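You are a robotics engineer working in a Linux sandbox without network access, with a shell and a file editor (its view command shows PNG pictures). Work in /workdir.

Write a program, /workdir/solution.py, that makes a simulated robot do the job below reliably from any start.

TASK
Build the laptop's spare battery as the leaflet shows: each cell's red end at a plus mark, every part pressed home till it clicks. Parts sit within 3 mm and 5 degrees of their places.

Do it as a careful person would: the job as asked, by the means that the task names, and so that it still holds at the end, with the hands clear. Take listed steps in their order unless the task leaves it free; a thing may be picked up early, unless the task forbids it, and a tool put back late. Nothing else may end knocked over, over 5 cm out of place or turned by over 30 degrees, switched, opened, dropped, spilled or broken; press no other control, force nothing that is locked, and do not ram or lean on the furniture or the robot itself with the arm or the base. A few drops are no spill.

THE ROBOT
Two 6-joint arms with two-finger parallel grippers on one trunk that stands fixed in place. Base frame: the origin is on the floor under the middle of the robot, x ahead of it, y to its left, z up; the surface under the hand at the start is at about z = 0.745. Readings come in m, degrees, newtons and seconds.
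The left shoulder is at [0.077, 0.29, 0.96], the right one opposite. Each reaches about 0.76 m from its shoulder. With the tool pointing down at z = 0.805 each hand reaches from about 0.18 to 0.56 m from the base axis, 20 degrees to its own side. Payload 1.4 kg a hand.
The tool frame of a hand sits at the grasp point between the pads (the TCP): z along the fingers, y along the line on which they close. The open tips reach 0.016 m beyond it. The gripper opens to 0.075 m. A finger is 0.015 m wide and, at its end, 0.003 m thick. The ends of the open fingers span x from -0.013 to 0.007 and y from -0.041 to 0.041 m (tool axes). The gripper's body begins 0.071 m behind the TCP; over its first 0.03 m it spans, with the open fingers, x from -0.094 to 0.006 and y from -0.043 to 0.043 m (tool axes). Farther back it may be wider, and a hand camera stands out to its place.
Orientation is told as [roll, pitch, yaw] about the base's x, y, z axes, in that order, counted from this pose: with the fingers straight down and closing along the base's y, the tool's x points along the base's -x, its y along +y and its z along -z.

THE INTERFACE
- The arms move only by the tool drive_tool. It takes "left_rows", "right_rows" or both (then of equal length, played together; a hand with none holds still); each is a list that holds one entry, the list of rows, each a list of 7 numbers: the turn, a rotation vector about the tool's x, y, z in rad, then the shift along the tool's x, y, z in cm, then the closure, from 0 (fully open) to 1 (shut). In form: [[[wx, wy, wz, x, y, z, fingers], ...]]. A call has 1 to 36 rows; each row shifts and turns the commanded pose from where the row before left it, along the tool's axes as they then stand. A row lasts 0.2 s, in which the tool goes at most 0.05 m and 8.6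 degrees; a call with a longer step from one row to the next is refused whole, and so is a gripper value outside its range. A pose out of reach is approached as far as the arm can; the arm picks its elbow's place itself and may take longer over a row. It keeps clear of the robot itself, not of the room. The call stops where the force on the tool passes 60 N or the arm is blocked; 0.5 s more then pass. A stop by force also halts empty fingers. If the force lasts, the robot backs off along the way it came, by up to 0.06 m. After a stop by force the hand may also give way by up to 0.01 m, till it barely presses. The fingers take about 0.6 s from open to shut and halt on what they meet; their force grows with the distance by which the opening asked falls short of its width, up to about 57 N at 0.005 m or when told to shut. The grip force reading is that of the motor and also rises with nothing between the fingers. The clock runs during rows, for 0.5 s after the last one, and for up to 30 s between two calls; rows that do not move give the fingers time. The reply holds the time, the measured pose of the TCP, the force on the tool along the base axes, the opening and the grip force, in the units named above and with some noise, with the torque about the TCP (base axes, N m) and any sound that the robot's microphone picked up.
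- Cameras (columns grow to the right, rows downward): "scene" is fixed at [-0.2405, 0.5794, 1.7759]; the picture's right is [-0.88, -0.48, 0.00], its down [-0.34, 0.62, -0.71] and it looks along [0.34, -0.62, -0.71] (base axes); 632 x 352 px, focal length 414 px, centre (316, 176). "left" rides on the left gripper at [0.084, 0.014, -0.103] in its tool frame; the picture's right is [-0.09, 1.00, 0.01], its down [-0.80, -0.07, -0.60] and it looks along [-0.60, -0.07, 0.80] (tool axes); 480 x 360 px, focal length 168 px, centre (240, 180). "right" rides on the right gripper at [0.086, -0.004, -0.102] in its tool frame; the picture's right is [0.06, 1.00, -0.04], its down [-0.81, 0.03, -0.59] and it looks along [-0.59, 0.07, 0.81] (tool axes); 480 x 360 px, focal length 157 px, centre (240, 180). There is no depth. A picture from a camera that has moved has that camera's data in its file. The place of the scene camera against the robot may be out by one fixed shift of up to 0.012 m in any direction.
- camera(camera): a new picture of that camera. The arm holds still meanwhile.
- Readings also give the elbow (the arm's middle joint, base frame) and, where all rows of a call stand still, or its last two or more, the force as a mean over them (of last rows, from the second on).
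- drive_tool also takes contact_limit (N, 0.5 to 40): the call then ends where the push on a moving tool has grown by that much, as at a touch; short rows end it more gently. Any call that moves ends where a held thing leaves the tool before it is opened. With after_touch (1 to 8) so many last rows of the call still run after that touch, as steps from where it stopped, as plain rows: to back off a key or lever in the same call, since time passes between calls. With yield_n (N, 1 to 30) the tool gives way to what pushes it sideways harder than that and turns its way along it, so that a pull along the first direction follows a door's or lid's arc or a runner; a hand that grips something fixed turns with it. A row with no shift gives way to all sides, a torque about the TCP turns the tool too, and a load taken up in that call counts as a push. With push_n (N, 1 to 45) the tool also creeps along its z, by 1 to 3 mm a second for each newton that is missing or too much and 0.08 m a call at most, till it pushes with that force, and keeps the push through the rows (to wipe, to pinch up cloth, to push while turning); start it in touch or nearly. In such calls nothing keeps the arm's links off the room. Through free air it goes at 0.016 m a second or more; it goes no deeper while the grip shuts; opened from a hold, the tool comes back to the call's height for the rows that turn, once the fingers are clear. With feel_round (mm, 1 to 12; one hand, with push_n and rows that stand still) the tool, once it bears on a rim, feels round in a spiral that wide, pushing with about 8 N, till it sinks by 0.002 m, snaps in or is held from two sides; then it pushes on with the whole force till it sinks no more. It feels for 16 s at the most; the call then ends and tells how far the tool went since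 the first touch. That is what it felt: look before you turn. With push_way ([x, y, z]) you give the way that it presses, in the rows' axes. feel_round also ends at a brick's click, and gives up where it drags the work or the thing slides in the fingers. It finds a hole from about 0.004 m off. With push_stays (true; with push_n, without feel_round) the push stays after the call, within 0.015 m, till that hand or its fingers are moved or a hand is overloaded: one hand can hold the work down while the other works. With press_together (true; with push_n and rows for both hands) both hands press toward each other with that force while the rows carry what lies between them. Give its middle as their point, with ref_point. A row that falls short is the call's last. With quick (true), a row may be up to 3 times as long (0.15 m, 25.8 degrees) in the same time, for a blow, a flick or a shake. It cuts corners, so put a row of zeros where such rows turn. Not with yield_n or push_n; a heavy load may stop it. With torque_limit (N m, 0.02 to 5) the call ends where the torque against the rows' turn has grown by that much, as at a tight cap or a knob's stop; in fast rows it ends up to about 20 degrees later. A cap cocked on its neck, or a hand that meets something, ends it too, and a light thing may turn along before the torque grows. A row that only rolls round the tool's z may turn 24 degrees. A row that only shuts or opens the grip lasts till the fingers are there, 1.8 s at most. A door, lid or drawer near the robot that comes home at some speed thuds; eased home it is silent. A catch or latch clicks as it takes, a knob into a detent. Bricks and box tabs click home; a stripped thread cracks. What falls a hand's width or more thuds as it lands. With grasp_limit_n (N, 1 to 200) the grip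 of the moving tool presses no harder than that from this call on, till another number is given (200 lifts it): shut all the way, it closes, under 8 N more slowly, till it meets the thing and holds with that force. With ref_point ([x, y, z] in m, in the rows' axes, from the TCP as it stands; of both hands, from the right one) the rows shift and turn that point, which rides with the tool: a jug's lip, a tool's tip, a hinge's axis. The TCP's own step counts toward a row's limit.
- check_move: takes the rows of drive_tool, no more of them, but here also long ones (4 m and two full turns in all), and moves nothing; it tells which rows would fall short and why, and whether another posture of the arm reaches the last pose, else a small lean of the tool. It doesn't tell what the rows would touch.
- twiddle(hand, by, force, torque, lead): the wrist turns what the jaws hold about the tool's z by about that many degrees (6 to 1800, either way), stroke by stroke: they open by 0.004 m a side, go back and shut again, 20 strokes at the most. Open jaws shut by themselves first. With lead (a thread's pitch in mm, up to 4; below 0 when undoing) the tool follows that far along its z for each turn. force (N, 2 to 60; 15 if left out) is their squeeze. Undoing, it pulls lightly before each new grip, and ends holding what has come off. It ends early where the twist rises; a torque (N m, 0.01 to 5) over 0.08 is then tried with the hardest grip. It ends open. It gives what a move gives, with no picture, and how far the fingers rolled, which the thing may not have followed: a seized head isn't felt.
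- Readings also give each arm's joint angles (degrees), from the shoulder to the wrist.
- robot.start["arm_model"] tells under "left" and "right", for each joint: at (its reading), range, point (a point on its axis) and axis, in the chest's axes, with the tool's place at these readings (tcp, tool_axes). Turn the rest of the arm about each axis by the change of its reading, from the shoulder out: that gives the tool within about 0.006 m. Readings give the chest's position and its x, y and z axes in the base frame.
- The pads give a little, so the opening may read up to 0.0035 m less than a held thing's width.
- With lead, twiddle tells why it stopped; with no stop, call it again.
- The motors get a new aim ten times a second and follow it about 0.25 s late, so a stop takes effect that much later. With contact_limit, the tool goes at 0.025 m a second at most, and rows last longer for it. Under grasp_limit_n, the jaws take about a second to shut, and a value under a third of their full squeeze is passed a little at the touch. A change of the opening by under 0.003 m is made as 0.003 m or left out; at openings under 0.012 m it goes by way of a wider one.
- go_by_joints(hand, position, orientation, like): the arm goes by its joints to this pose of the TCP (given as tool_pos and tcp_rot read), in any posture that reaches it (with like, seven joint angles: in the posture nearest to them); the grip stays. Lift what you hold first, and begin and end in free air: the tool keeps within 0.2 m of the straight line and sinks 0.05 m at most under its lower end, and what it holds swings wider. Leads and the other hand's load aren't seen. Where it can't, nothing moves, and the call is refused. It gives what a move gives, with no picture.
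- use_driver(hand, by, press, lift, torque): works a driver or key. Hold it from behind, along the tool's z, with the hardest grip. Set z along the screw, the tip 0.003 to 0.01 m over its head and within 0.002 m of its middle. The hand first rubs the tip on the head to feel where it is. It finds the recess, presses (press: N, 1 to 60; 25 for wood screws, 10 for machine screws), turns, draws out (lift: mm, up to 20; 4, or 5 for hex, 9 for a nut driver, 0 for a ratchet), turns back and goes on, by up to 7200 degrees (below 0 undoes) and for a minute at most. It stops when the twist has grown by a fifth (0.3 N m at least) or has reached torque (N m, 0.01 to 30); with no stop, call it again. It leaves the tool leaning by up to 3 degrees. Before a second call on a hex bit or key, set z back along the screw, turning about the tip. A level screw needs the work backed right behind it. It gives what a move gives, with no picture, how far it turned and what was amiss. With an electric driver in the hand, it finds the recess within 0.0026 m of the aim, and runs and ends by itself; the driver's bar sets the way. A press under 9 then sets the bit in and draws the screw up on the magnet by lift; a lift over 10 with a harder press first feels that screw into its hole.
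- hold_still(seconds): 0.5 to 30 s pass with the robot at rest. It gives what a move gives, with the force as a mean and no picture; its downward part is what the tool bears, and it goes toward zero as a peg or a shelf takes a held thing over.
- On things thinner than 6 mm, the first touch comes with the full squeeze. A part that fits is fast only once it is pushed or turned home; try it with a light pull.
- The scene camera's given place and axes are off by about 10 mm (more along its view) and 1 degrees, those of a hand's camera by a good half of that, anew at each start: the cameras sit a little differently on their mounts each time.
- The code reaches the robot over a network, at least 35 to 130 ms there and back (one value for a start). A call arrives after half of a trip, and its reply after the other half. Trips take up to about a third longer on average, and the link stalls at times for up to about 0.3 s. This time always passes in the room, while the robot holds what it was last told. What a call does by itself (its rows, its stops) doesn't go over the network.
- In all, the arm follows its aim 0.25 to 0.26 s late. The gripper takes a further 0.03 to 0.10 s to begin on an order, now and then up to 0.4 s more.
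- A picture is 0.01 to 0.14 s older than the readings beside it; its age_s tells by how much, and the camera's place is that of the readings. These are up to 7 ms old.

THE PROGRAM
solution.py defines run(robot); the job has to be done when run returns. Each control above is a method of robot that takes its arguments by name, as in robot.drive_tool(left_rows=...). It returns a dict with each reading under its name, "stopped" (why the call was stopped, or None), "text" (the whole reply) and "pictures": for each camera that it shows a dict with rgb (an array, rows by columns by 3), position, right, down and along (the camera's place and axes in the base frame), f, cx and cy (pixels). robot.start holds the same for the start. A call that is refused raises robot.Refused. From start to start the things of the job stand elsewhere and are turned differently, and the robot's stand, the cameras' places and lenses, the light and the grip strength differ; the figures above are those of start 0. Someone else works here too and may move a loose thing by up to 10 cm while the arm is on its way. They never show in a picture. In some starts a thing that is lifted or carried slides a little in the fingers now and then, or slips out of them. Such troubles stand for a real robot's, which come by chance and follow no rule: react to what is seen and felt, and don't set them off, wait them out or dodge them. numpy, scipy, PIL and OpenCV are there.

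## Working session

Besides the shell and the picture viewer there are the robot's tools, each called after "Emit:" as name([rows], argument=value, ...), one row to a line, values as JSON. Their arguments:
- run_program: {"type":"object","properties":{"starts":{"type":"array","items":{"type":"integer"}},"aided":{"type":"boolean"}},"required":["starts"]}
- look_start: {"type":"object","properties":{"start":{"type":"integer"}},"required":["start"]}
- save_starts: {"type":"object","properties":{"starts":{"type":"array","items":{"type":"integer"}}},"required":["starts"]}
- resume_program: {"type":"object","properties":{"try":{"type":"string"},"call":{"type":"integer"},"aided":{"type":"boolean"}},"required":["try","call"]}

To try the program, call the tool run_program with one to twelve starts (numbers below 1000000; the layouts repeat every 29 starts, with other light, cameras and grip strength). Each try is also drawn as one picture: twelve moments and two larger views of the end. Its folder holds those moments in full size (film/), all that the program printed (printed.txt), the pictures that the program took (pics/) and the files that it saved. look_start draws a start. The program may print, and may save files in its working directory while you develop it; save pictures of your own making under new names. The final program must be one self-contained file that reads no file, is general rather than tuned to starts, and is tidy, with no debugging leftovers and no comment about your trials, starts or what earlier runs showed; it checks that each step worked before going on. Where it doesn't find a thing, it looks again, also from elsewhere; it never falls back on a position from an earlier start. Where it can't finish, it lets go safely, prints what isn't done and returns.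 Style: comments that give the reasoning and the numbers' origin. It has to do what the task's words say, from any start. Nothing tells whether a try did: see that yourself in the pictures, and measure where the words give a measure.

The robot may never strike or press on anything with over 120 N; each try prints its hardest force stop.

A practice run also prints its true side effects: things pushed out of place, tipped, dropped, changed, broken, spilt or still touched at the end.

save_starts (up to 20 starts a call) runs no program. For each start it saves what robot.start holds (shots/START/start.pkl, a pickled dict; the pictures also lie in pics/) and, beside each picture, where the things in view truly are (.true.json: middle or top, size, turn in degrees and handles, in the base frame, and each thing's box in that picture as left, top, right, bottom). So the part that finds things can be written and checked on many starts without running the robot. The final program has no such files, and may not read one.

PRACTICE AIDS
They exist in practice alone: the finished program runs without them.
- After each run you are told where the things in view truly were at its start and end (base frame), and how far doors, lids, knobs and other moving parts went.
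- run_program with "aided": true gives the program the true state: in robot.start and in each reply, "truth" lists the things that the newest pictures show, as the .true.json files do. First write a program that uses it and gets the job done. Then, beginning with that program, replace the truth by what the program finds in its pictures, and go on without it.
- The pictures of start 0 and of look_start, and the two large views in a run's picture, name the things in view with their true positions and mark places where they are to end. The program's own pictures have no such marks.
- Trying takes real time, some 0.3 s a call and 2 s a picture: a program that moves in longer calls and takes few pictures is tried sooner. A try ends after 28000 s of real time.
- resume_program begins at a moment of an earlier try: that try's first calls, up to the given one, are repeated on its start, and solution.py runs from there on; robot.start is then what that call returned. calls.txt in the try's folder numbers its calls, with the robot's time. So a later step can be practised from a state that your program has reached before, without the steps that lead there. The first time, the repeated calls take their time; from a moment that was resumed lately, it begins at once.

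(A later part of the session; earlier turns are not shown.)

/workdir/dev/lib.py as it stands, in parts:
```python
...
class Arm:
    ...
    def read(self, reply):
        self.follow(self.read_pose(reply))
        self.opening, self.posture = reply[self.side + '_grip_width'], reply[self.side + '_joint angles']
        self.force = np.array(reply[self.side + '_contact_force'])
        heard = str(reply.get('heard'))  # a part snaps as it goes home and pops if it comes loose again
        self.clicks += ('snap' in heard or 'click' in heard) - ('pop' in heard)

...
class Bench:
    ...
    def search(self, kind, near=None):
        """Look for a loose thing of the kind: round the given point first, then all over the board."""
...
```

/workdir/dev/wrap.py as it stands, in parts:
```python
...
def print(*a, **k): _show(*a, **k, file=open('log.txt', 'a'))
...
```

```bash
cd /workdir && cat > dev/cp.py <<'E'
import re,glob,sys
for f in sorted(sum([glob.glob(f'runs/{a}*/log.txt') for a in sys.argv[2:]],[])):
    s=open(f).read();k='===== '+sys.argv[1]
    if k not in s: continue
    s=s[s.index(k)+8:].split('=====')[0];o=[]
    for l in s.split('\n'):
        m=re.search(r'TRUE \[(.*?)\].*tilt (\d+) sh (\d+) (\d+)',l)
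        if l.startswith('  level'): o.append('| L'+m[1].split()[2]+'(t%s)'%m[4])
        elif l.startswith('  touch'): o.append('| T'+m[1].split()[2])
        elif l.startswith('  push'): o.append(l.split()[1]+':'+m[1].split()[2])
        elif 'snap' in l: o.append('*')
        elif 'blocked' in l and 'TROUBLE' not in l: o.append('B')
    print(f[5:-8],*o)
E
python3 dev/cp.py conn 036 039 040 041
```

```text
036_start2 | L3.6(t0) 12:3.6 * 22:1.6
036_start5 | L6.7(t0) 12:6.7 22:4.7 * 32:-0.3
036_start6 | L4.7(t0) 12:3.7 22:3.7 32:3.7 42:3.7 12:3.7 22:3.7 32:3.7 42:3.7 52:2.7 | T3.7 * 12:0.7
036_start7 | L6.7(t0) 12:6.7 22:6.7 32:6.7 42:5.7 12:5.7 22:5.7 32:5.7 42:5.7 52:5.7 | L0.7(t0) 12:0.7 22:0.7 32:-0.3 42:-0.3 12:0.7 22:0.7 32:-0.3 42:-0.3 52:-0.3 | T0.7 12:0.7 22:0.7 32:0.7 42:0.7 52:0.7 | T-0.3 12:0.7 22:0.7 32:0.7 42:0.7 52:0.7 | L0.7(t0) 12:0.7 22:-0.3 32:-0.3 42:-0.3 12:0.7 22:-0.3 32:-0.3 42:-0.3 52:-0.3
036_start8 | L3.7(t0) 12:2.7 22:2.7 32:2.7 42:2.7 12:1.7 22:2.7 32:2.7 42:2.7 12:2.7 * 22:0.7
036_start9 | L3.6(t5) 12:0.6 * 22:-0.4
039_start10 | L5.7(t0) 12:3.7 22:3.7 32:2.7 42:2.7 12:2.7 22:2.7 32:2.7 42:2.7 52:2.7 | T2.7 12:1.7 * 22:0.7
039_start12 | L6.7(t0) 12:5.7 22:4.7 32:4.7 42:4.7 12:5.7 22:4.7 32:4.7 42:4.7 52:4.7 | T5.7 12:4.7 * 22:1.7
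039_start13
039_start14 | L4.7(t0) 12:5.7 * 22:1.7
039_start17 | L5.5(t0) 12:4.5 * 22:0.5
039_start7 | L5.7(t0) * 12:1.7
040_start0 | L4.5(t0) 12:4.5 22:1.5 32:1.5 42:0.5 12:1.5 22:1.5 32:1.5 42:0.5 52:0.5 12:2.5 22:1.5 * 32:-0.5
040_start1 | L6.7(t0) 12:6.7 22:4.7 32:4.7 42:2.7 12:1.7 22:1.7 32:1.7 42:2.7 52:2.7 | T1.7 12:1.7 * 22:-0.3
040_start13 | L5.6(t0) 12:5.6 * 22:1.6
040_start16 | L7.7(t0) 12:7.7 22:2.7 32:1.7 42:2.7 12:2.7 22:1.7 32:1.7 42:2.7 52:2.7 | T2.7 12:1.7 * 22:-0.3
040_start18 | L5.7(t0) 12:4.7 22:2.7 32:2.7 42:2.7 12:2.7 22:2.7 32:2.7 42:2.7 52:2.7 | T2.7 12:2.7 * 22:0.7
040_start19 | L5.6(t0) 12:4.6 22:3.6 32:3.6 42:2.6 12:3.6 22:3.6 32:3.6 42:3.6 52:2.6 | T3.6 12:3.6 * 22:0.6
040_start4 | L2.7(t0) * 12:1.7
041_start0 | L4.5(t4) 12:3.5 * 22:-0.5
041_start15 | L0.5(t1) 12:-0.5 22:0.5 32:0.5 42:0.5 12:-0.5 22:0.5 32:0.5 42:0.5 52:-0.5
041_start30 | L4.7(t0) 12:4.7 22:3.7 32:3.7 42:3.7 12:3.7 22:2.7 32:3.7 42:3.7 52:3.7 | T3.7 12:2.7 * 22:-0.3
041_start31 | L5.6(t0) 12:4.6 * 22:0.6
041_start32 | L10.6(t1) 12:11.6 22:10.6 32:10.6 42:10.6 12:11.6 22:11.6 32:10.6 42:10.6 52:10.6 | T-4.4 12:-3.4 22:-3.4 32:-3.4 42:-3.4 52:-3.4 | L8.6(t1) 12:9.6 22:7.6 32:6.6 42:4.6 12:4.6 22:4.6 32:4.6 42:4.6 B B
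041_start33 * | L1.7(t0)
041_start34 | L5.7(t0) 12:4.7 22:2.7 32:2.7 42:2.7 12:2.7 22:2.7 32:2.7 42:2.7 52:2.7 | T2.7 * 12:0.7
041_start35 | L7.7(t0) 12:6.7 22:5.7 32:3.7 42:2.7 12:3.7 22:3.7 32:2.7 42:2.7 52:2.7 | T3.7 12:2.7 * 22:0.7
041_start36 | L5.7(t0) 12:4.7 22:2.7 32:2.7 42:2.7 12:2.7 22:2.7 32:2.7 42:1.7 52:1.7 | T2.7 12:2.7 * 22:0.7
041_start37 | L5.7(t0) 12:5.7 * 22:0.7
041_start38 | L5.6(t0) 12:5.6 * 22:1.6
041_start44 | L4.5(t4) 12:2.5 22:1.5 32:2.5 42:2.5 12:2.5 22:1.5 32:2.5 42:2.5 B 12:1.5 * 22:-0.5
```

```bash
cd /workdir && ls && wc -l src/*.py && cat src/80_job.py
```

```text
__pycache__
dev
pics
runs
shots
solution.py
src
start0
v
  114 src/10_geometry.py
  120 src/20_shapes.py
  198 src/30_vision.py
  168 src/40_model.py
  218 src/50_arm.py
  114 src/60_find.py
  280 src/70_bench.py
  498 src/80_job.py
 1710 total
# ---------------------------------------------------------------- the job

STEEPEST = 37  # degrees of tilt at which the gripper's body or its camera comes down to the tips' level
REGRIP = 7  # the cost of a stop on the board: as much as a tilt of 40 degrees

# Grips on each kind: the part's axis along which the fingers close and the side they come from, its width
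# there, the height of the point between the pads and how far the tips reach beyond it (mm), and the tilts
# to choose from.  Only the first grip leaves the fingers room in the shell; the others serve on the board.
SLIGHT_TILTS, ALL_TILTS = range(-30, 31, 10), np.arange(-15, 16) * 11.4
GRIPS = {'cell': [(Y, Z, 18.2, 0, 2.5, SLIGHT_TILTS)], 'lid': [(Y, Z, 55.3, 1, 4, SLIGHT_TILTS)],
         'guard board': [(Y, Z, 19.6, 2.5, 2.5, ALL_TILTS[9:-9]), (X, Z, 12, 3, 2.5, SLIGHT_TILTS),
                         (Y, Z, 40, -6.5, 4, ALL_TILTS[abs(ALL_TILTS) > 70])],
         'connector': [(Y, Z, 22, 2.5, 1.5, ALL_TILTS), (X, Z, 14.3, 2.5, 1.5, ALL_TILTS),
                       (Z, X, 17.7, 1.5, 1.5, SLIGHT_TILTS)]}
# Heights over its seat (mm) at which each kind rests on the shell's rim and on its catch, and the
# degrees by which it is dipped lengthwise and crosswise.  The lid goes round the rim, not into it.
POCKETS = {'cell': (13.5, 6, (7, 0, 0)), 'guard board': (5.3, 1, (12, 5, 0)),
           'connector': (8.5, 6, (0, 10, 0)), 'lid': (5.7, 1, (-1, -4, 0))}
CATCH = {kind: catch for kind, (_, catch, _) in POCKETS.items()}


class Grip:
    def __init__(self, arm, axis, up, width, height, depth, tilt, fits_shell=True):
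        self.arm, self.width, self.fits_shell = arm, width, fits_shell
        upright = frame(np.c_[np.cross(up, axis), axis, -up], height * up)
        self.tool = upright @ turn(tilt * DEG * Y) @ shift((depth - TIP) * Z)  # in the part's frame

    def tool_at(self, pose, roll=0):
        """The tool's pose on a part at that pose, with the hand leaning sideways by `roll` degrees."""
        return turned(pose, roll * DEG * np.cross((pose @ self.tool)[:3, 1], -Z)) @ self.tool


class Tuck:
    """A way into a pocket: one corner is dipped in and drawn against the walls, which lines the part up."""

    def __init__(self, thing, seat, way, roll):
        rim, self.catch, dips = POCKETS[thing.kind]
        drops = np.abs(dips) * DEG * thing.shape.high / MM
        self.clear = rim + drops.sum()  # the low corner is level with the rim
        self.dipped = self.clear - min(4.5, *2 * drops[drops > 0])  # no deeper than with a high edge on the rim
        self.seat, self.way = seat, np.array(way)
        self.roll = turn((roll * X + 2.5 * Y * (thing.kind == 'connector')) * DEG)  # its foot has to miss the sill
        self.lean, self.foot = np.cross(Z, self.way * dips) * DEG, Z * thing.shape.low[2]

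    def pose(self, height, along=0, leaning=1):
        """The part's pose in the shell's frame: `height` mm over its seat and `along` mm beyond the walls."""
        foot = shift((self.way * along + Z * height) * MM + self.foot)
        return self.seat @ foot @ turn(self.lean * leaning) @ shift(-self.foot) @ self.roll


def tilt_of(tool):
    """Degrees by which the tool is pitched from the vertical about the line on which it closes."""
    return np.arctan2(tool[2, 0], -tool[2, 2]) / DEG


def weakness(arm, tool):
    """The cost of a posture in which the arm can't press with 50 N; catches take up to 38 N."""
    return max(0, 50 - arm.model.hardest_push(tool)) / 3


def release_pose(thing, spot, hold):
    """The tool's pose for setting a thing down, and by how many degrees the thing has to tip over from there."""
    tool = spot @ inverse(hold)
    excess = tilt_of(tool) - np.clip(tilt_of(tool), 2 - STEEPEST, STEEPEST - 2)
    pose = turned(spot, -excess * DEG * tool[:3, 1])
    lowest = [carry(each, thing.shape.points)[:, 2].min() for each in (spot, pose)]
    return shift(Z * (lowest[0] - lowest[1])) @ pose @ inverse(hold), abs(excess)


class Job(Bench):
    """Chooses grips, and carries each part from where it lies into its seat."""

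    def __init__(self, robot):
        super().__init__(robot)
        self.failed_grips, self.last_grip = [], 0  # by their numbers; after a failure another grip is preferred

    def seats(self):
        """The kinds and their seats in the shell, in the leaflet's order."""
        seats = [('cell', (x, y, 11.5), way) for (x, y), way in zip(cell_bays(), self.plus_ends)]
        seats += [('guard board', (95.8, 0, 13), 1), ('connector', (115.2, 0, 11.2), 1), ('lid', (0, 0, 14), 1)]
        return [(kind, frame(np.diag([way, way, 1]), np.multiply(at, self.unit))) for kind, at, way in seats]

    # ---- planning

    def grips(self, thing):
        return [Grip(arm, axis * way, up, *np.multiply(sizes, self.unit), tilt, number == 0)
                for number, (axis, up, *sizes, tilts) in enumerate(GRIPS[thing.kind])
                for arm, way, tilt in itertools.product(self.arms, (1, -1), tilts)]

    def clearance(self, thing, tool, opening):
        """Millimetres from the hand to the nearest other thing."""
        points = carry(tool, hand_points(opening))
        return min((shape.distance(carry(inverse(pose), points)) / MM for shape, pose in self.others(thing)
                    if apart(pose, tool) < shape.high[0] + .16), default=99)

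    def effort(self, thing, grip, tool):
        """The cost of having the tool there: upright, well within reach and with room round the fingers is best."""
        if abs(tilt_of(tool)) > STEEPEST or abs(tool[2, 1]) > .4:
            return np.inf
        opening = grip.width + 5 * MM
        if any(self.room(grip.arm, raised(tool, height), opening) < 0 for height in (0, 50)):
            return np.inf
        clear = self.clearance(thing, tool, opening - MM)
        if clear < -1:
            return np.inf
        cramped = 1 / (clear + 2) + 1 / grip.arm.model.margin(tool) + 3 / (grip.arm.body_gap(tool, opening) + 1)
        return (tilt_of(tool) / 15)**2 + 10 * abs(tool[2, 1]) + 10 * cramped

    def best_roll(self, thing, grip, pose):
        """(cost, roll) of the grip on the thing at that pose, with the least sideways lean that works.

        A cell that slips out of a leaning hand is sent rolling, so a detour is better than that.
        """
        for roll in (0, 10, -10, 20, -20) if grip.width < .03 else (0, 6, -6):  # or the lower tip meets the board
            cost = self.effort(thing, grip, grip.tool_at(pose, roll))
            if cost < np.inf:
                return cost + 1.5 * abs(roll) * (thing.kind == 'cell'), roll
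        return np.inf, 0

    def free_places(self, thing):
        """Places for setting a thing down, on the bare strip of the board between the jig and the robot."""
        places = [np.r_[carry(self.jig, (x, y, 0))[:2], self.board]
                  for y in (-.105, -.14) for x in (0, .08, -.07, .16, .24)]
        taken = self.others(thing) + [(thing.shape, spot) for spot in self.blocked]
        gaps = [min(shape.distance(carry(inverse(pose), [place + 10 * MM * Z])) for shape, pose in taken)
                for place in places]
        return [place for place, gap in zip(places, gaps) if gap > min(.055, max(gaps) - MM)]

    def spots(self, thing, up):
        for place, yaw in itertools.product(self.free_places(thing)[:5], range(0, 360, 30)):
            spot = thing.resting(up, place, heading(self.jig[:3, 0]) + yaw * DEG)
            points = carry(spot, thing.shape.points[::5])
            if all(shape.distance(carry(inverse(pose), points)) > 12 * MM for shape, pose in self.others(thing)):
                yield spot

    def release_effort(self, thing, grip, spot):
        most = {'guard board': 36, 'connector': 24}.get(thing.kind, 0)  # they fall back from 54 and 39 degrees
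        if abs(tilt_of(spot @ grip.tool)) > STEEPEST - 2 + most:
            return np.inf
        tool, tipping = release_pose(thing, spot, inverse(grip.tool))
        return self.effort(thing, grip, tool) + tipping / 10

    def best_tuck(self, thing, grip, seat):
        """(cost, the tucks that work).  The shell's connector end is open, so parts are drawn against the other."""
        if not grip.fits_shell:
            return np.inf, []
        ways = {'cell': (X, -X), 'lid': (X + Y, X - Y)}.get(thing.kind, (Y - X, -X - Y))
        drift = step_between(self.jig, self.shell.pose)[3:]  # a draw drags the shell a little: best back to its place
        for roll in (0, 10, -10) if thing.kind == 'cell' else (0,):
            costs = {}
            for tuck in (Tuck(thing, seat, way, roll) for way in ways):
                tools = [self.shell.pose @ tuck.pose(tuck.catch, 0, leaning) @ grip.tool for leaning in (0, 1)]
                costs[tuck] = .75 * sum(self.effort(thing, grip, tool) for tool in tools) + drift @ tuck.way / .01
                costs[tuck] += (thing.kind != 'cell') * weakness(grip.arm, tools[0])
            if min(costs.values()) < np.inf:
                break
        return min(costs.values()), [tuck for tuck in sorted(costs, key=costs.get) if costs[tuck] < np.inf]

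    def plan(self, thing, seat):
        """The first move of the cheapest way to the seat: (grip, roll in picking, tuck, spot on the board or None).

        A thing goes by way of the board when it has to be turned over, turned round or handed on.
        """
        grips = self.grips(thing)
        picks, rolls = zip(*[self.best_roll(thing, grip, thing.pose) for grip in grips])
        puts, tucks = zip(*[self.best_tuck(thing, grip, seat) for grip in grips])
        picks = picks + 2 * np.bincount(self.failed_grips, minlength=len(grips))
        onward = np.array(puts)  # the cost of all that follows each grip
        if min(picks + onward) > min(picks) + min(puts) + REGRIP:
            ups = [up for n, up in enumerate(UPS[thing.kind]) if n < 2 or up @ thing.pose[2, :3] > .9]
            spots = [spot for up in ups for spot in self.spots(thing, up)]
            downs = np.array([[self.release_effort(thing, grip, spot) for spot in spots] for grip in grips])
            again = np.array([[self.effort(thing, grip, spot @ grip.tool) for spot in spots] for grip in grips])
            for _ in range(3):
                by_spot = downs + REGRIP + (again + onward[:, None]).min(0)
                onward = np.minimum(puts, by_spot.min(1, initial=np.inf))
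        best = self.last_grip = np.argmin(picks + onward)
        note('PLAN', thing.kind, picks[best], onward[best], grips[best].arm.side, grips[best].tool[:3, 1], tilt_of(grips[best].tool_at(thing.pose)), rolls[best], onward[best] < puts[best])
        if picks[best] + onward[best] == np.inf:
            for other in self.loose(thing.kind):  # what seems to be in the way may have been moved since
                self.forget(other)
            raise Trouble(f'no hand can take the {thing.kind} where it lies')
        spot = spots[by_spot[best].argmin()] if onward[best] < puts[best] else None
        return grips[best], rolls[best], tucks[best], spot

    def handiest(self, things, seat):
        """Of several like things, the one that goes into the seat most easily."""
        grips = self.grips(things[0])
        puts = np.array([self.best_tuck(things[0], grip, seat)[0] for grip in grips])
        picks = [[self.best_roll(thing, grip, thing.pose)[0] for grip in grips] for thing in things]
        return things[(picks + np.minimum(puts, puts.min() + 1.5 * REGRIP)).min(1).argmin()]

    # ---- handling

    def confirm(self, view, thing, degrees=.3, millimetres=.6):
        """Like watch, but a thing that has gone is forgotten, so that it will be searched for."""
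        if not self.watch(view, thing, degrees, millimetres) and not self.watch(view, thing, 4, 5):
            self.forget(thing)
            raise Trouble(f'the {thing.kind} is not where it was')

    def forget(self, thing):
        self.things = [other for other in self.things if other is not thing]
        self.lost[thing.kind] = thing

    def watch_held(self, arm):
        """Measure how the thing sits in the fingers: as before, unless a slide or a swing explains it much better."""
        view, thing = arm.look(), arm.held
        swing = 7 if thing.kind in ('cell', 'lid') else 3  # short parts offer little lever for that
        merits = {}
        for degrees, millimetres, handicap in ((.2, .2, 0), (.5, (1, .5, 4), .15), ((1, swing, 1), (3, .5, 3), .3)):
            fit = self.match(view, thing, thing.cov + doubt(thing.pose, degrees, millimetres, view.tool))
            merits[fit] = fit.share - handicap
        fit = max(merits, key=merits.get)
        note(' held', view.n, *[each.share for each in merits], list(merits).index(fit), step_between(thing.pose, fit.pose) / U)
        if fit.share > .45:  # glare can hide most of the outline
            thing.pose, thing.cov, arm.hold = fit.pose, fit.cov, inverse(view.tool) @ fit.pose
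        return view

    def pick(self, thing, grip, roll):
        """Take the thing up.  If it sticks in the shell and that comes along, lower both again and say no."""
        arm = grip.arm
        for slack in (14, 9, 5):
            goal, opening = grip.tool_at(thing.pose, roll), grip.width + slack * MM
            if self.clearance(thing, goal, opening) > 2 and self.room(arm, goal, opening) > 0:
                break
        arm.set_opening(grip.width + slack * MM)
        self.travel(arm, raised(grip.tool_at(thing.pose, roll), 50))
        self.confirm(arm.look(), thing, (.5, .5, 3), (3, 3, 1))
        arm.descend(grip.tool_at(thing.pose, roll), (30, 20))
        self.confirm(arm.look(), thing)
        note('  z', (thing.pose[2, 3] - self.board) / self.unit)
        goal = grip.tool_at(thing.pose, roll)
        arm.descend(goal, (12,))
        arm.settle(raised(goal, 12), slack / 6)
        arm.descend(goal, (5, 1))
        arm.settle(goal, 1.5)
        for _ in range(3):
            arm.set_opening(0, grasp_limit_n=40)
            note(' grip', arm.opening / MM, grip.width / MM, step_between(goal, arm.pose) / U)
            if arm.opening < grip.width + 1.5 * MM:
                break
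            arm.set_opening(grip.width + slack * MM)  # the tips met a rail beside the thing: try a little higher
            arm.creep_up(1.5)
        if not -3.5 * MM < arm.opening - grip.width < 1.5 * MM:  # the pads give by up to 3.5 mm
            arm.set_opening(grip.width + slack * MM)
            self.forget(thing)
            raise Trouble(f'the fingers did not close on the {thing.kind}')
        # The pads centre the thing and square it; along them it stays as it lay.
        miss = step_between(arm.pose, goal) * (0, 1, 0, 1, 0, 1)
        arm.held, arm.grip, arm.hold = thing, grip, stepped(np.eye(4), miss) @ inverse(grip.tool)
        thing.cov = doubt(arm.hold, (.7, 2, .7), (1.5, .6, .6))
        if self.touches_shell(carry(thing.pose, thing.shape.points)):
            arm.withdraw(14)
            if not self.watch(arm.look(), self.shell, (.2, .2, 1), (3, 3, .5)) and thing.kind != 'lid':
                arm.lower(goal)
                return False
        arm.withdraw(45)
        self.watch_held(arm)
        return True

    def release(self, arm, slack):
        thing = arm.held
        thing.pose, arm.held = arm.pose @ arm.hold, None
        thing.cov = doubt(thing.pose, 2, 1.5)
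        with contextlib.suppress(Trouble):
            arm.ease_off()
        arm.set_opening(arm.grip.width + slack * MM)
        if arm.opening < arm.grip.width + (slack - 1) * MM:  # spread against the walls, they would lift the shell
            arm.set_opening((arm.opening + arm.grip.width) / 2)
        arm.withdraw(22, Z - arm.pose[2, 1] * arm.pose[:3, 1])  # along the pads, so that they hook nothing

    def set_down(self, arm, spot):
        thing = arm.held
        tool, tipping = release_pose(thing, spot, arm.hold)
        self.travel(arm, raised(tool, 25))
        arm.descend(tool, (10, 4, 1))
        arm.settle(tool, 3)
        if arm.pose[2, 3] > tool[2, 3] + 9 * MM:  # the lowest part stands 13 mm high
            self.blocked.append(spot)
            raise Trouble(f'something is in the way of the {thing.kind}')
        if tipping:  # it will have to be seen how it has come to lie
            self.forget(thing)
        self.release(arm, 12)
        thing.pose, thing.cov = spot, doubt(spot, (.5, .5, 4), (4, 4, 1))

    def find_seat(self, view, millimetres):
        """Follow the shell, which slides about in its jig but keeps its height."""
        shell = self.shell
        shell.cov = shell.cov + doubt(shell.pose, (.2, .2, millimetres / 3), (millimetres, millimetres, .5))
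        if not self.watch(view, shell, 0, 0) and not self.watch(view, shell, 2, 5):
            self.lost['shell'] = shell
            raise Trouble('the shell is not where it was')

    def tuck_in(self, arm, tuck, beyond):
        """One try at laying the held thing into its pocket.  Gives the height (mm) over its seat at which it rests."""
        def goal(*place):
            return self.shell.pose @ tuck.pose(*place) @ inverse(arm.hold)

        def offset():
            return step_between(self.shell.pose @ tuck.seat, arm.pose @ arm.hold)

        covers = arm.held.kind == 'lid'  # from right above, the lid hides the shell
        above = goal(tuck.clear + 23, -3)
        self.travel(arm, shift(-.075 * covers * self.shell.pose[:3, 1]) @ above)
        self.find_seat(self.watch_held(arm), 2.5)
        if covers:
            arm.line(above)
        arm.descend(goal(tuck.clear, -3), (16, 10))
        view = self.watch_held(arm)
        if not covers:
            self.find_seat(view, .6)
        arm.settle(goal(tuck.clear + 5, -3), .8)
        note('  over', tuck.way, offset() / U, tell(self, arm.held, tuck.seat))
        arm.descend(goal(tuck.dipped, -3), (6, 3, 0, -1))
        note('  dip', tuck.dipped, offset()[3:] / MM, arm.force, tell(self, arm.held, tuck.seat))
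        for _ in range(5):
            arm.steer(goal(tuck.dipped + 1, beyond), 2.5)
        note('  drawn', offset()[3:] / MM, arm.force, tell(self, arm.held, tuck.seat))
        arm.lower(goal(tuck.catch, beyond, arm.held.kind != 'cell'))  # a slanting cell is too long for its bay
        note('  low', offset()[3:] / MM, arm.force, tell(self, arm.held, tuck.seat))
        arm.level(goal(0, 0, 0))
        self.bear_down(arm, 5)
        note('  level', offset() / U, arm.force, tell(self, arm.held, tuck.seat))
        height = offset()[5] / MM
        if arm.held.kind == 'connector':  # on the rim it would stand only 2.5 mm higher, so look as well
            self.find_seat(self.watch_held(arm), 2.5)
            note('  seen', offset() / U, tell(self, arm.held, tuck.seat))
            height += 2.5 * (norm(offset()[3:5]) > 2 * MM)
        return height

    def insert(self, arm, tucks):
        """Lay the held thing into its pocket, drawing it farther, and to the other side, at each new try."""
        beyond = 2.5 if arm.held.kind == 'cell' else 3.5
        for attempt, tuck in zip(range(6), itertools.cycle(tucks)):
            if self.tuck_in(arm, tuck, beyond + attempt / 2) < tuck.catch + 2.5 + attempt / 2 or self.clicked():
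                return
        raise Trouble(f'the {arm.held.kind} did not go into its pocket')

    def bear_down(self, arm, newtons):
        """The connector's pocket has only a low sill at the front, so the grip keeps it against the back wall."""
        back = min(6, .5 * newtons) if arm.held and arm.held.kind == 'connector' else 0
        arm.push(newtons, -back * self.shell.pose[:3, 0])

    def push_home(self, arm, most):
        with contextlib.suppress(Trouble):  # a stop means that the arm can push no harder
            for newtons in range(12, most + 1, 10):
                if not self.clicked():
                    self.bear_down(arm, newtons)
                    note('  push', newtons, arm.force, tell(self, *self.now))

    def push_and_release(self, arm, tuck):
        thing = arm.held
        try:
            if thing.kind != 'cell':  # the fingertips beside a cell would meet the walls first
                self.push_home(arm, 42)
                if not self.clicked():  # the soft wrist bends under the push: ease off and set it straight
                    self.bear_down(arm, 4)
                    arm.level(self.shell.pose @ tuck.pose(0) @ inverse(arm.hold))
                    self.push_home(arm, 52)
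        finally:  # once pushed, the thing may stick, so it is never pulled back
            self.release(arm, 5)
            thing.pose = self.shell.pose @ tuck.pose(tuck.catch)

    def lies_in(self, thing, seat):
        """Whether the thing lies the right way round in its pocket, if not yet home."""
        local = inverse(self.shell.pose @ seat) @ thing.pose
        note('  lies', thing.kind, step_between(np.eye(4), local) / U, tell(self, thing, seat))
        x, y, height = local[:3, 3] / MM
        if thing.kind == 'cell':  # with an end on a tab, it would be 13.8 mm high there
            return local[0, 0] > .985 and np.hypot(x / 2, y) < 3 and height + 32 * abs(local[2, 0]) < 12.5
        return local.diagonal().min() > .985 and np.hypot(x, y) < 3 and height < CATCH[thing.kind] + 4

    def press(self, thing, seat):
        """Press on the thing's top with the fingertips, harder and harder, till it clicks."""
        width, catch, costs = {'cell': 6, 'lid': 30}.get(thing.kind, 9) * MM, CATCH[thing.kind], {}
        pose = raised(self.shell.pose @ seat, catch)
        for arm, way, tilt in itertools.product(self.arms, (1, -1), SLIGHT_TILTS):
            grip = Grip(arm, way * Y, Z, width, thing.shape.high[2], 0, tilt)
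            cost, roll = self.best_roll(thing, grip, pose)
            tool = grip.tool_at(pose, roll)
            detour = norm(step_between(arm.pose, tool)[:3]) / 2 + arm.parked
            costs[grip, roll] = cost + abs(tilt) / 2 + weakness(arm, tool) + detour
        grip, roll = min(costs, key=costs.get)
        note('PRESS', costs[grip, roll], grip.arm.side, tilt_of(grip.tool_at(pose)), roll)
        if costs[grip, roll] == np.inf:
            raise Trouble(f'no hand can press the {thing.kind} home')
        arm = grip.arm
        self.travel(arm, raised(grip.tool_at(self.shell.pose @ seat, roll), 30))
        for most in (22, 32, 32, 52, 52) if thing.kind == 'cell' else (52, 52):
            view = arm.look()
            if thing.kind != 'lid':
                local = inverse(self.shell.pose) @ thing.pose
                self.find_seat(view, 2.5)
                thing.pose = self.shell.pose @ local
            self.confirm(view, thing, 3, 2)
            if not self.lies_in(thing, seat):
                raise Trouble(f'the {thing.kind} lies askew')
            # A thing that has tipped wedges under a press on its middle, but comes free under one on its high end.
            slope = (inverse(self.shell.pose) @ thing.pose)[2, 0]
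            spot = X * np.sign(slope) * (abs(slope) * thing.shape.high[0] > 2 * MM) * .6 * thing.shape.high
            goal = grip.tool_at(self.shell.pose @ seat @ shift(spot), roll)
            arm.set_opening(width)
            arm.descend(goal, (catch + 12, catch + 6))
            arm.settle(raised(goal, catch + 4), 1)
            arm.lower(raised(goal, catch))
            note('  touch', spot[0] / MM, step_between(goal, arm.pose) / U, tell(self, thing, seat))
            self.push_home(arm, most)
            arm.withdraw(30)
            if self.clicked():
                return
            arm.set_opening(.035)
        raise Trouble(f'the {thing.kind} did not click home')

    def clicked(self):
        return sum(arm.clicks for arm in self.arms) > 0

    def put_away(self, arm):
        """Set down what the hand holds, wherever that is easiest."""
        thing = arm.held
        if thing and arm.opening < arm.grip.width - 5 * MM:
            thing.pose, arm.held = arm.pose @ arm.hold, None
            self.forget(thing)
        elif thing:
            spots = [spot for up in UPS[thing.kind] for spot in self.spots(thing, up)]
            self.set_down(arm, min(spots, key=lambda spot: self.release_effort(thing, arm.grip, spot)))
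            self.forget(thing)  # it may have been misjudged, so it is to be recognised afresh

    def advance(self, kind, seat):
        """One move toward having a part of that kind in the seat."""
        for arm in self.arms:
            self.put_away(arm)
        missing = [each for each in ('shell', kind) if each in self.lost or not self.loose(each)]
        for each in missing:
            self.search(each, self.lost.pop(each).pose[:3, 3] if each in self.lost else None)
        thing = self.handiest(self.lying_at(kind, seat) or self.loose(kind), seat)
        self.now = thing, seat  # note(
        if missing and self.lying_at(kind, seat):  # just found there, it may be in its pocket already
            return self.press(thing, seat)
        grip, roll, tucks, spot = self.plan(thing, seat)
        if self.pick(thing, grip, roll):
            if spot is not None:
                return self.set_down(grip.arm, spot)
            self.insert(grip.arm, tucks)
        self.push_and_release(grip.arm, Tuck(thing, seat, 0 * X, 0))
        if not self.clicked():
            self.press(thing, seat)

    def lying_at(self, kind, seat):
        return [thing for thing in self.loose(kind) if apart(thing.pose, self.shell.pose @ seat) < .04]

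    def install(self, kind, seat):
        for arm in self.arms:
            arm.clicks = 0
        failures, self.failed_grips, self.last_grip = [], [], 0
        for _ in range(10):
            try:
                self.advance(kind, seat)
            except Trouble as trouble:
                note('TROUBLE', ROBOT.n, trouble)
                failures.append(str(trouble))
                self.failed_grips.append(self.last_grip)
                if len(failures) > 3: raise  # note(
            if self.clicked():
                break
        else:
            raise Trouble('; '.join(dict.fromkeys(failures)))
        for arm in self.arms:
            if arm.held:
                self.release(arm, 5)
        self.things = [thing for thing in self.things if thing not in self.lying_at(kind, seat)]
        self.seated.append((Thing(kind, self.shape_of(kind), seat), seat))
        self.shell.shape = self.shape_of('shell')
        for arm in self.arms:
            if not arm.parked and kind != 'lid':  # with the hand empty, the view of the shell is at its best
                arm.set_opening(.04)
                self.watch(arm.look(), self.shell, (.3, .3, 1), (2.5, 2.5, .7))

    def build(self):
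        for kind, seat in self.seats()[len(self.seated):]:
            note('=====', kind, checkpoint(self))
            self.install(kind, seat)

    def clear_hands(self):
        for arm in sorted(self.arms, key=lambda arm: arm.held is None):
            for step in (self.put_away, self.put_away, self.park):
                with contextlib.suppress(Trouble):
                    step(arm)


def run(robot):
    job = Job(robot)
    try:
        job.survey()
        job.build()
        print('The battery is built: every part has clicked home.')
    except Trouble as trouble:
        print(f'Stopped: {trouble}.  Not fitted:', ', '.join(kind for kind, _ in job.seats()[len(job.seated):]))
    job.clear_hands()
```

```bash
cd /workdir && cat src/50_arm.py
```

```text
# ---------------------------------------------------------------- moving an arm

OPEN = .075


@functools.lru_cache(64)
def hand_points(opening):
    """Points in tool axes that outline the fingers, the gripper's body and the camera."""
    fingers = [(x, side * (opening / MM / 2 + y), z) for z, near, thick, far in FINGER_SECTIONS
               for x, y in ((near, 0), (near, thick), ((near + far) / 2, thick / 2), (far, 0)) for side in (1, -1)]
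    wide = max(45, opening / MM / 2 + 24)  # the fingers' slides stand out when they are open
    body = block((-94, -44, 6), (-wide, -15, 15, wide), (-71,), FINGER)[0]
    camera = block((60, 115), (-35, 0, 35), (-125, -85), FINGER)[0]
    return np.vstack([fingers, body, camera]) * MM


class Arm:
    """Drives one arm to true poses.  Rows add up on the commanded pose, so that is tracked here."""

    def __init__(self, robot, side):
        self.robot, self.side, self.sign = robot, side, 1 if side == 'left' else -1
        self.command = self.read_pose(robot.start)
        self.model = ArmModel(self.sign, inverse(self.command) @ self.told_camera(robot.start['pictures'][side]))
        self.joints, self.play, self.closure = self.model.backward(self.command), 0., 0.
        self.clicks, self.parked, self.astray = 0, False, False
        self.held = self.grip = self.hold = None  # the thing in the fingers, the grip on it, its pose in tool axes
        self.read(robot.start)

    def read_pose(self, reply):
        axes = Rotation.from_euler('xyz', reply[self.side + '_tcp_rot'], degrees=True).as_matrix()
        return frame(axes, reply[self.side + '_tool_pos']) @ FINGERS_DOWN

    @staticmethod
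    def told_camera(picture):
        axes = Rotation.from_matrix(np.c_[picture['right'], picture['down'], picture['along']])
        return frame(axes.as_matrix(), picture['position'])

    def follow(self, reading):
        joints = self.model.backward(reading)
        self.play = np.clip(self.play + (joints[0] - self.joints[0]) / (.12 * DEG), -1, 1)
        self.reading, self.joints = reading, joints

    def read(self, reply):
        self.follow(self.read_pose(reply))
        self.opening, self.posture = reply[self.side + '_grip_width'], reply[self.side + '_joint angles']
        self.force = np.array(reply[self.side + '_contact_force'])
        heard = str(reply.get('heard'))  # a part snaps as it goes home and pops if it comes loose again
        self.clicks += ('snap' in heard or 'click' in heard) - ('pop' in heard)

    @property
    def pose(self):
        return self.model.true_pose(self.joints, self.play)

    def outline(self, pose, opening=None):
        """Points round the hand and its load, with the tool at that pose."""
        load = carry(self.hold, self.held.shape.corners) if self.held else np.zeros((0, 3))
        return carry(pose, np.vstack([hand_points(round(opening or self.opening, 3)), load]))

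    def body_gap(self, pose, opening=None):
        """Millimetres to spare toward the beam that carries the arms, and their bases, as mapped with check_move."""
        points = self.outline(pose, opening)
        if points[:, 0].min() < .22:  # the robot keeps its readings 35 mm off; the true hand may come a little nearer
            points = np.vstack([points + 12 * MM * X, self.outline(self.model.reading_for(pose), opening)])
        points[:, 1] = abs(points[:, 1])
        beam = norm(np.maximum(points - (.13, .44, .86), 0), axis=1) - .035
        base = norm(points[:, :2] - (.06, .3), axis=1) - .08
        return np.min([beam, base, points[:, 0] - .11]) / MM

    def look(self):
        picture = self.robot.camera(camera=self.side)['pictures'][self.side]
        self.follow(self.told_camera(picture) @ inverse(self.model.told_mount))
        if self.held:
            self.held.pose = self.pose @ self.hold
        return View(self, picture)

    def drive(self, commands, **options):
        """Play commanded poses, one to a row where a row (8.6 degrees, 0.05 m) is long enough."""
        path = [self.command]
        for command in map(self.model.within_limits, commands):
            path += straight(path[-1], command, 8.5 * DEG, .049)
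        for first in range(0, len(path) - 1, 36):
            poses = path[first:first + 37]
            rows = [[*(step_between(a, b) * (1, 1, 1, 100, 100, 100)).tolist(), self.closure]
                    for a, b in zip(poses, poses[1:])]
            try:
                reply = self.robot.drive_tool(**{self.side + '_rows': [rows]}, **options)
            except self.robot.Refused as refusal:
                raise Trouble(str(refusal))
            self.read(reply)
            self.command = poses[-1]
            if reply['stopped'] or 'short by' in reply['text']:
                self.reset_command()
                if reply['stopped'] or norm(step_between(self.reading, path[-1])[3:]) > .03:
                    raise Trouble(reply['stopped'] or f'the {self.side} arm could not reach')
                return

    def reset_command(self):
        """After a stop or a shortfall the robot's own command is unknown.  A move by joints sets it afresh."""
        self.command, self.astray = self.model.within_limits(self.reading), True
        angles = Rotation.from_matrix((self.command @ FINGERS_DOWN)[:3, :3]).as_euler('xyz', degrees=True)
        with contextlib.suppress(self.robot.Refused):
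            reply = self.robot.go_by_joints(hand=self.side, position=self.command[:3, 3].tolist(),
                                            orientation=angles.tolist(), like=list(self.posture))
            self.read(reply)
            self.astray = bool(reply['stopped'])
        note('  reset', self.astray, self.force)

    def line(self, goal):
        self.drive(straight(self.command, self.model.reading_for(goal), 8 * DEG, .015))

    def nudge(self, by, twist=np.zeros(3), pace=.004):
        """Shift and turn from the present command, in base axes, by `pace` metres to a row."""
        self.drive(straight(self.command, shift(by) @ turned(self.command, twist), 8 * DEG, pace))

    def steer(self, goal, touch=4):
        """One closed-loop step: never upward, nor downward against `touch` N (free air reads up to 2 N).

        The joints move in jerks of about 1 mm, hence the low gain.
        """
        pose = self.pose
        twist, by = step_between(pose, goal).reshape(2, 3) @ pose[:3, :3].T
        self.nudge(by * (.6, .6, by[2] < 0 and self.force[2] < touch), twist * .6)

    def descend(self, goal, heights):
        """Come down on the goal in steps; going one way, the joints stay on one side of their friction."""
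        for height in heights:
            self.steer(raised(goal, height))

    def settle(self, goal, within):
        """Steer until the tool is no more than `within` mm beside the goal, and about as low."""
        for _ in range(8):
            if apart(self.pose, goal) > within * MM or self.pose[2, 3] > goal[2, 3] + MM:
                self.steer(goal)

    def lower(self, goal):
        """Go down along the vertical through the goal till something stops the tool; it then bears a few newtons."""
        heights = [self.pose[2, 3]]
        while len(heights) < 4 or heights[-4] - heights[-1] > 1.5 * MM:
            self.steer(raised(goal, (heights[-1] - goal[2, 3]) / MM - 3), 12)
            heights.append(self.pose[2, 3])
            if self.force[2] > 6 and heights[-2] - heights[-1] < MM or heights[-1] < goal[2, 3] - 6 * MM:
                return
        for _ in range(4):
            if self.force[2] < 3.5:  # stretched out, the arm gives 4 mm for each newton
                self.nudge(-5 * MM * Z)

    def push(self, newtons, aside=0):
        """From a touch, press down, and with a force `aside`."""
        start, lead = self.model.backward(self.command), self.model.lead(self.joints, aside - newtons * Z)
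        end = self.joints + lead * min(1, self.model.MOST_LEAD / abs(lead).max())
        count = int(abs(end - start).max() / (1.5 * DEG)) + 2
        shares = np.minimum(1, np.arange(1, count + 4) / count)  # the last rows give the force time to build up
        self.drive([self.model.forward(start + (end - start) * share)[0] for share in shares])

    def ease_off(self):
        """End a push without pulling, which could undo a catch.  The links spring back, so it takes some rounds."""
        for _ in range(3):
            self.push(2)
            if self.force[2] < 5:
                break

    def level(self, goal):
        """Turn about the fingertips to the goal's axes, bearing down as before."""
        for _ in range(2):
            twist = self.pose[:3, :3] @ step_between(self.pose, goal)[:3]
            self.nudge(-np.cross(twist, TIP * self.pose[:3, 2]), twist, pace=.0005)

    def withdraw(self, millimetres, way=Z):
        """Rise until the tool has truly risen: the joints give about 8 mm before they turn back."""
        if self.force[2] > 3:
            self.ease_off()
        top = self.pose[2, 3] + millimetres * MM
        for _ in range(10):
            if top - self.pose[2, 3] < 2 * MM:
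                return
            self.nudge(way * max(top - self.pose[2, 3], 4 * MM), pace=.008)
        raise Trouble(f'the {self.side} hand does not rise')

    def creep_up(self, millimetres):
        top = self.pose[2, 3] + millimetres * MM
        for _ in range(12):
            if self.pose[2, 3] < top:
                self.nudge(1.5 * MM * Z)

    def swing(self, goal, room):
        """Go through free air on an arc round the shoulder, so that the wrist turns the way it can.

        Where `room(pose)` falls below zero on the way, the arc is drawn toward the middle of the reach.
        """
        def polar(pose):
            offset = pose[:3, 3] - self.model.base
            yaw = heading(np.cross(pose[:3, 1], Z))
            lean = step_between(turn(yaw * Z), pose @ FINGERS_DOWN)[:3]
            return np.r_[heading(offset), norm(offset[:2]), offset[2], wrapped(yaw - heading(offset)), lean]

        def on_arc(share, pull):
            around, out, up, yaw, *lean = start + (end - start) * share
            out += pull * min(1, 4 * share, 4 - 4 * share) * (.36 - out)
            return (shift(self.model.base) @ turn(around * Z) @ shift((out, 0, up))
                    @ turn(yaw * Z) @ turn(np.array(lean)) @ FINGERS_DOWN)

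        if self.astray:
            self.reset_command()
        start, end = polar(self.command), polar(self.model.reading_for(goal))
        arcs = {pull: [on_arc(share, pull) for share in np.linspace(0, 1, 21)] for pull in (0, .3, .6, 1)}
        pull = max(arcs, key=lambda pull: min(0, *map(room, arcs[pull][2:-2])))
        steps = np.array([step_between(a, b) for a, b in zip(arcs[pull], arcs[pull][1:])])
        rows = len(steps) * max(norm(steps[:, :3], axis=1).max() / (7.5 * DEG), norm(steps[:, 3:], axis=1).max() / .035)
        speeds = np.r_[.3, .7, np.ones(int(rows)), .7, .3, 0]
        self.drive([on_arc(share, pull) for share in np.cumsum(speeds) / speeds.sum()])

    def set_opening(self, opening, **options):
        closure = float(np.clip(1 - opening / OPEN, 0, 1))
        if closure != self.closure:
            self.closure = closure
            self.drive([self.command] * 4, **options)
```

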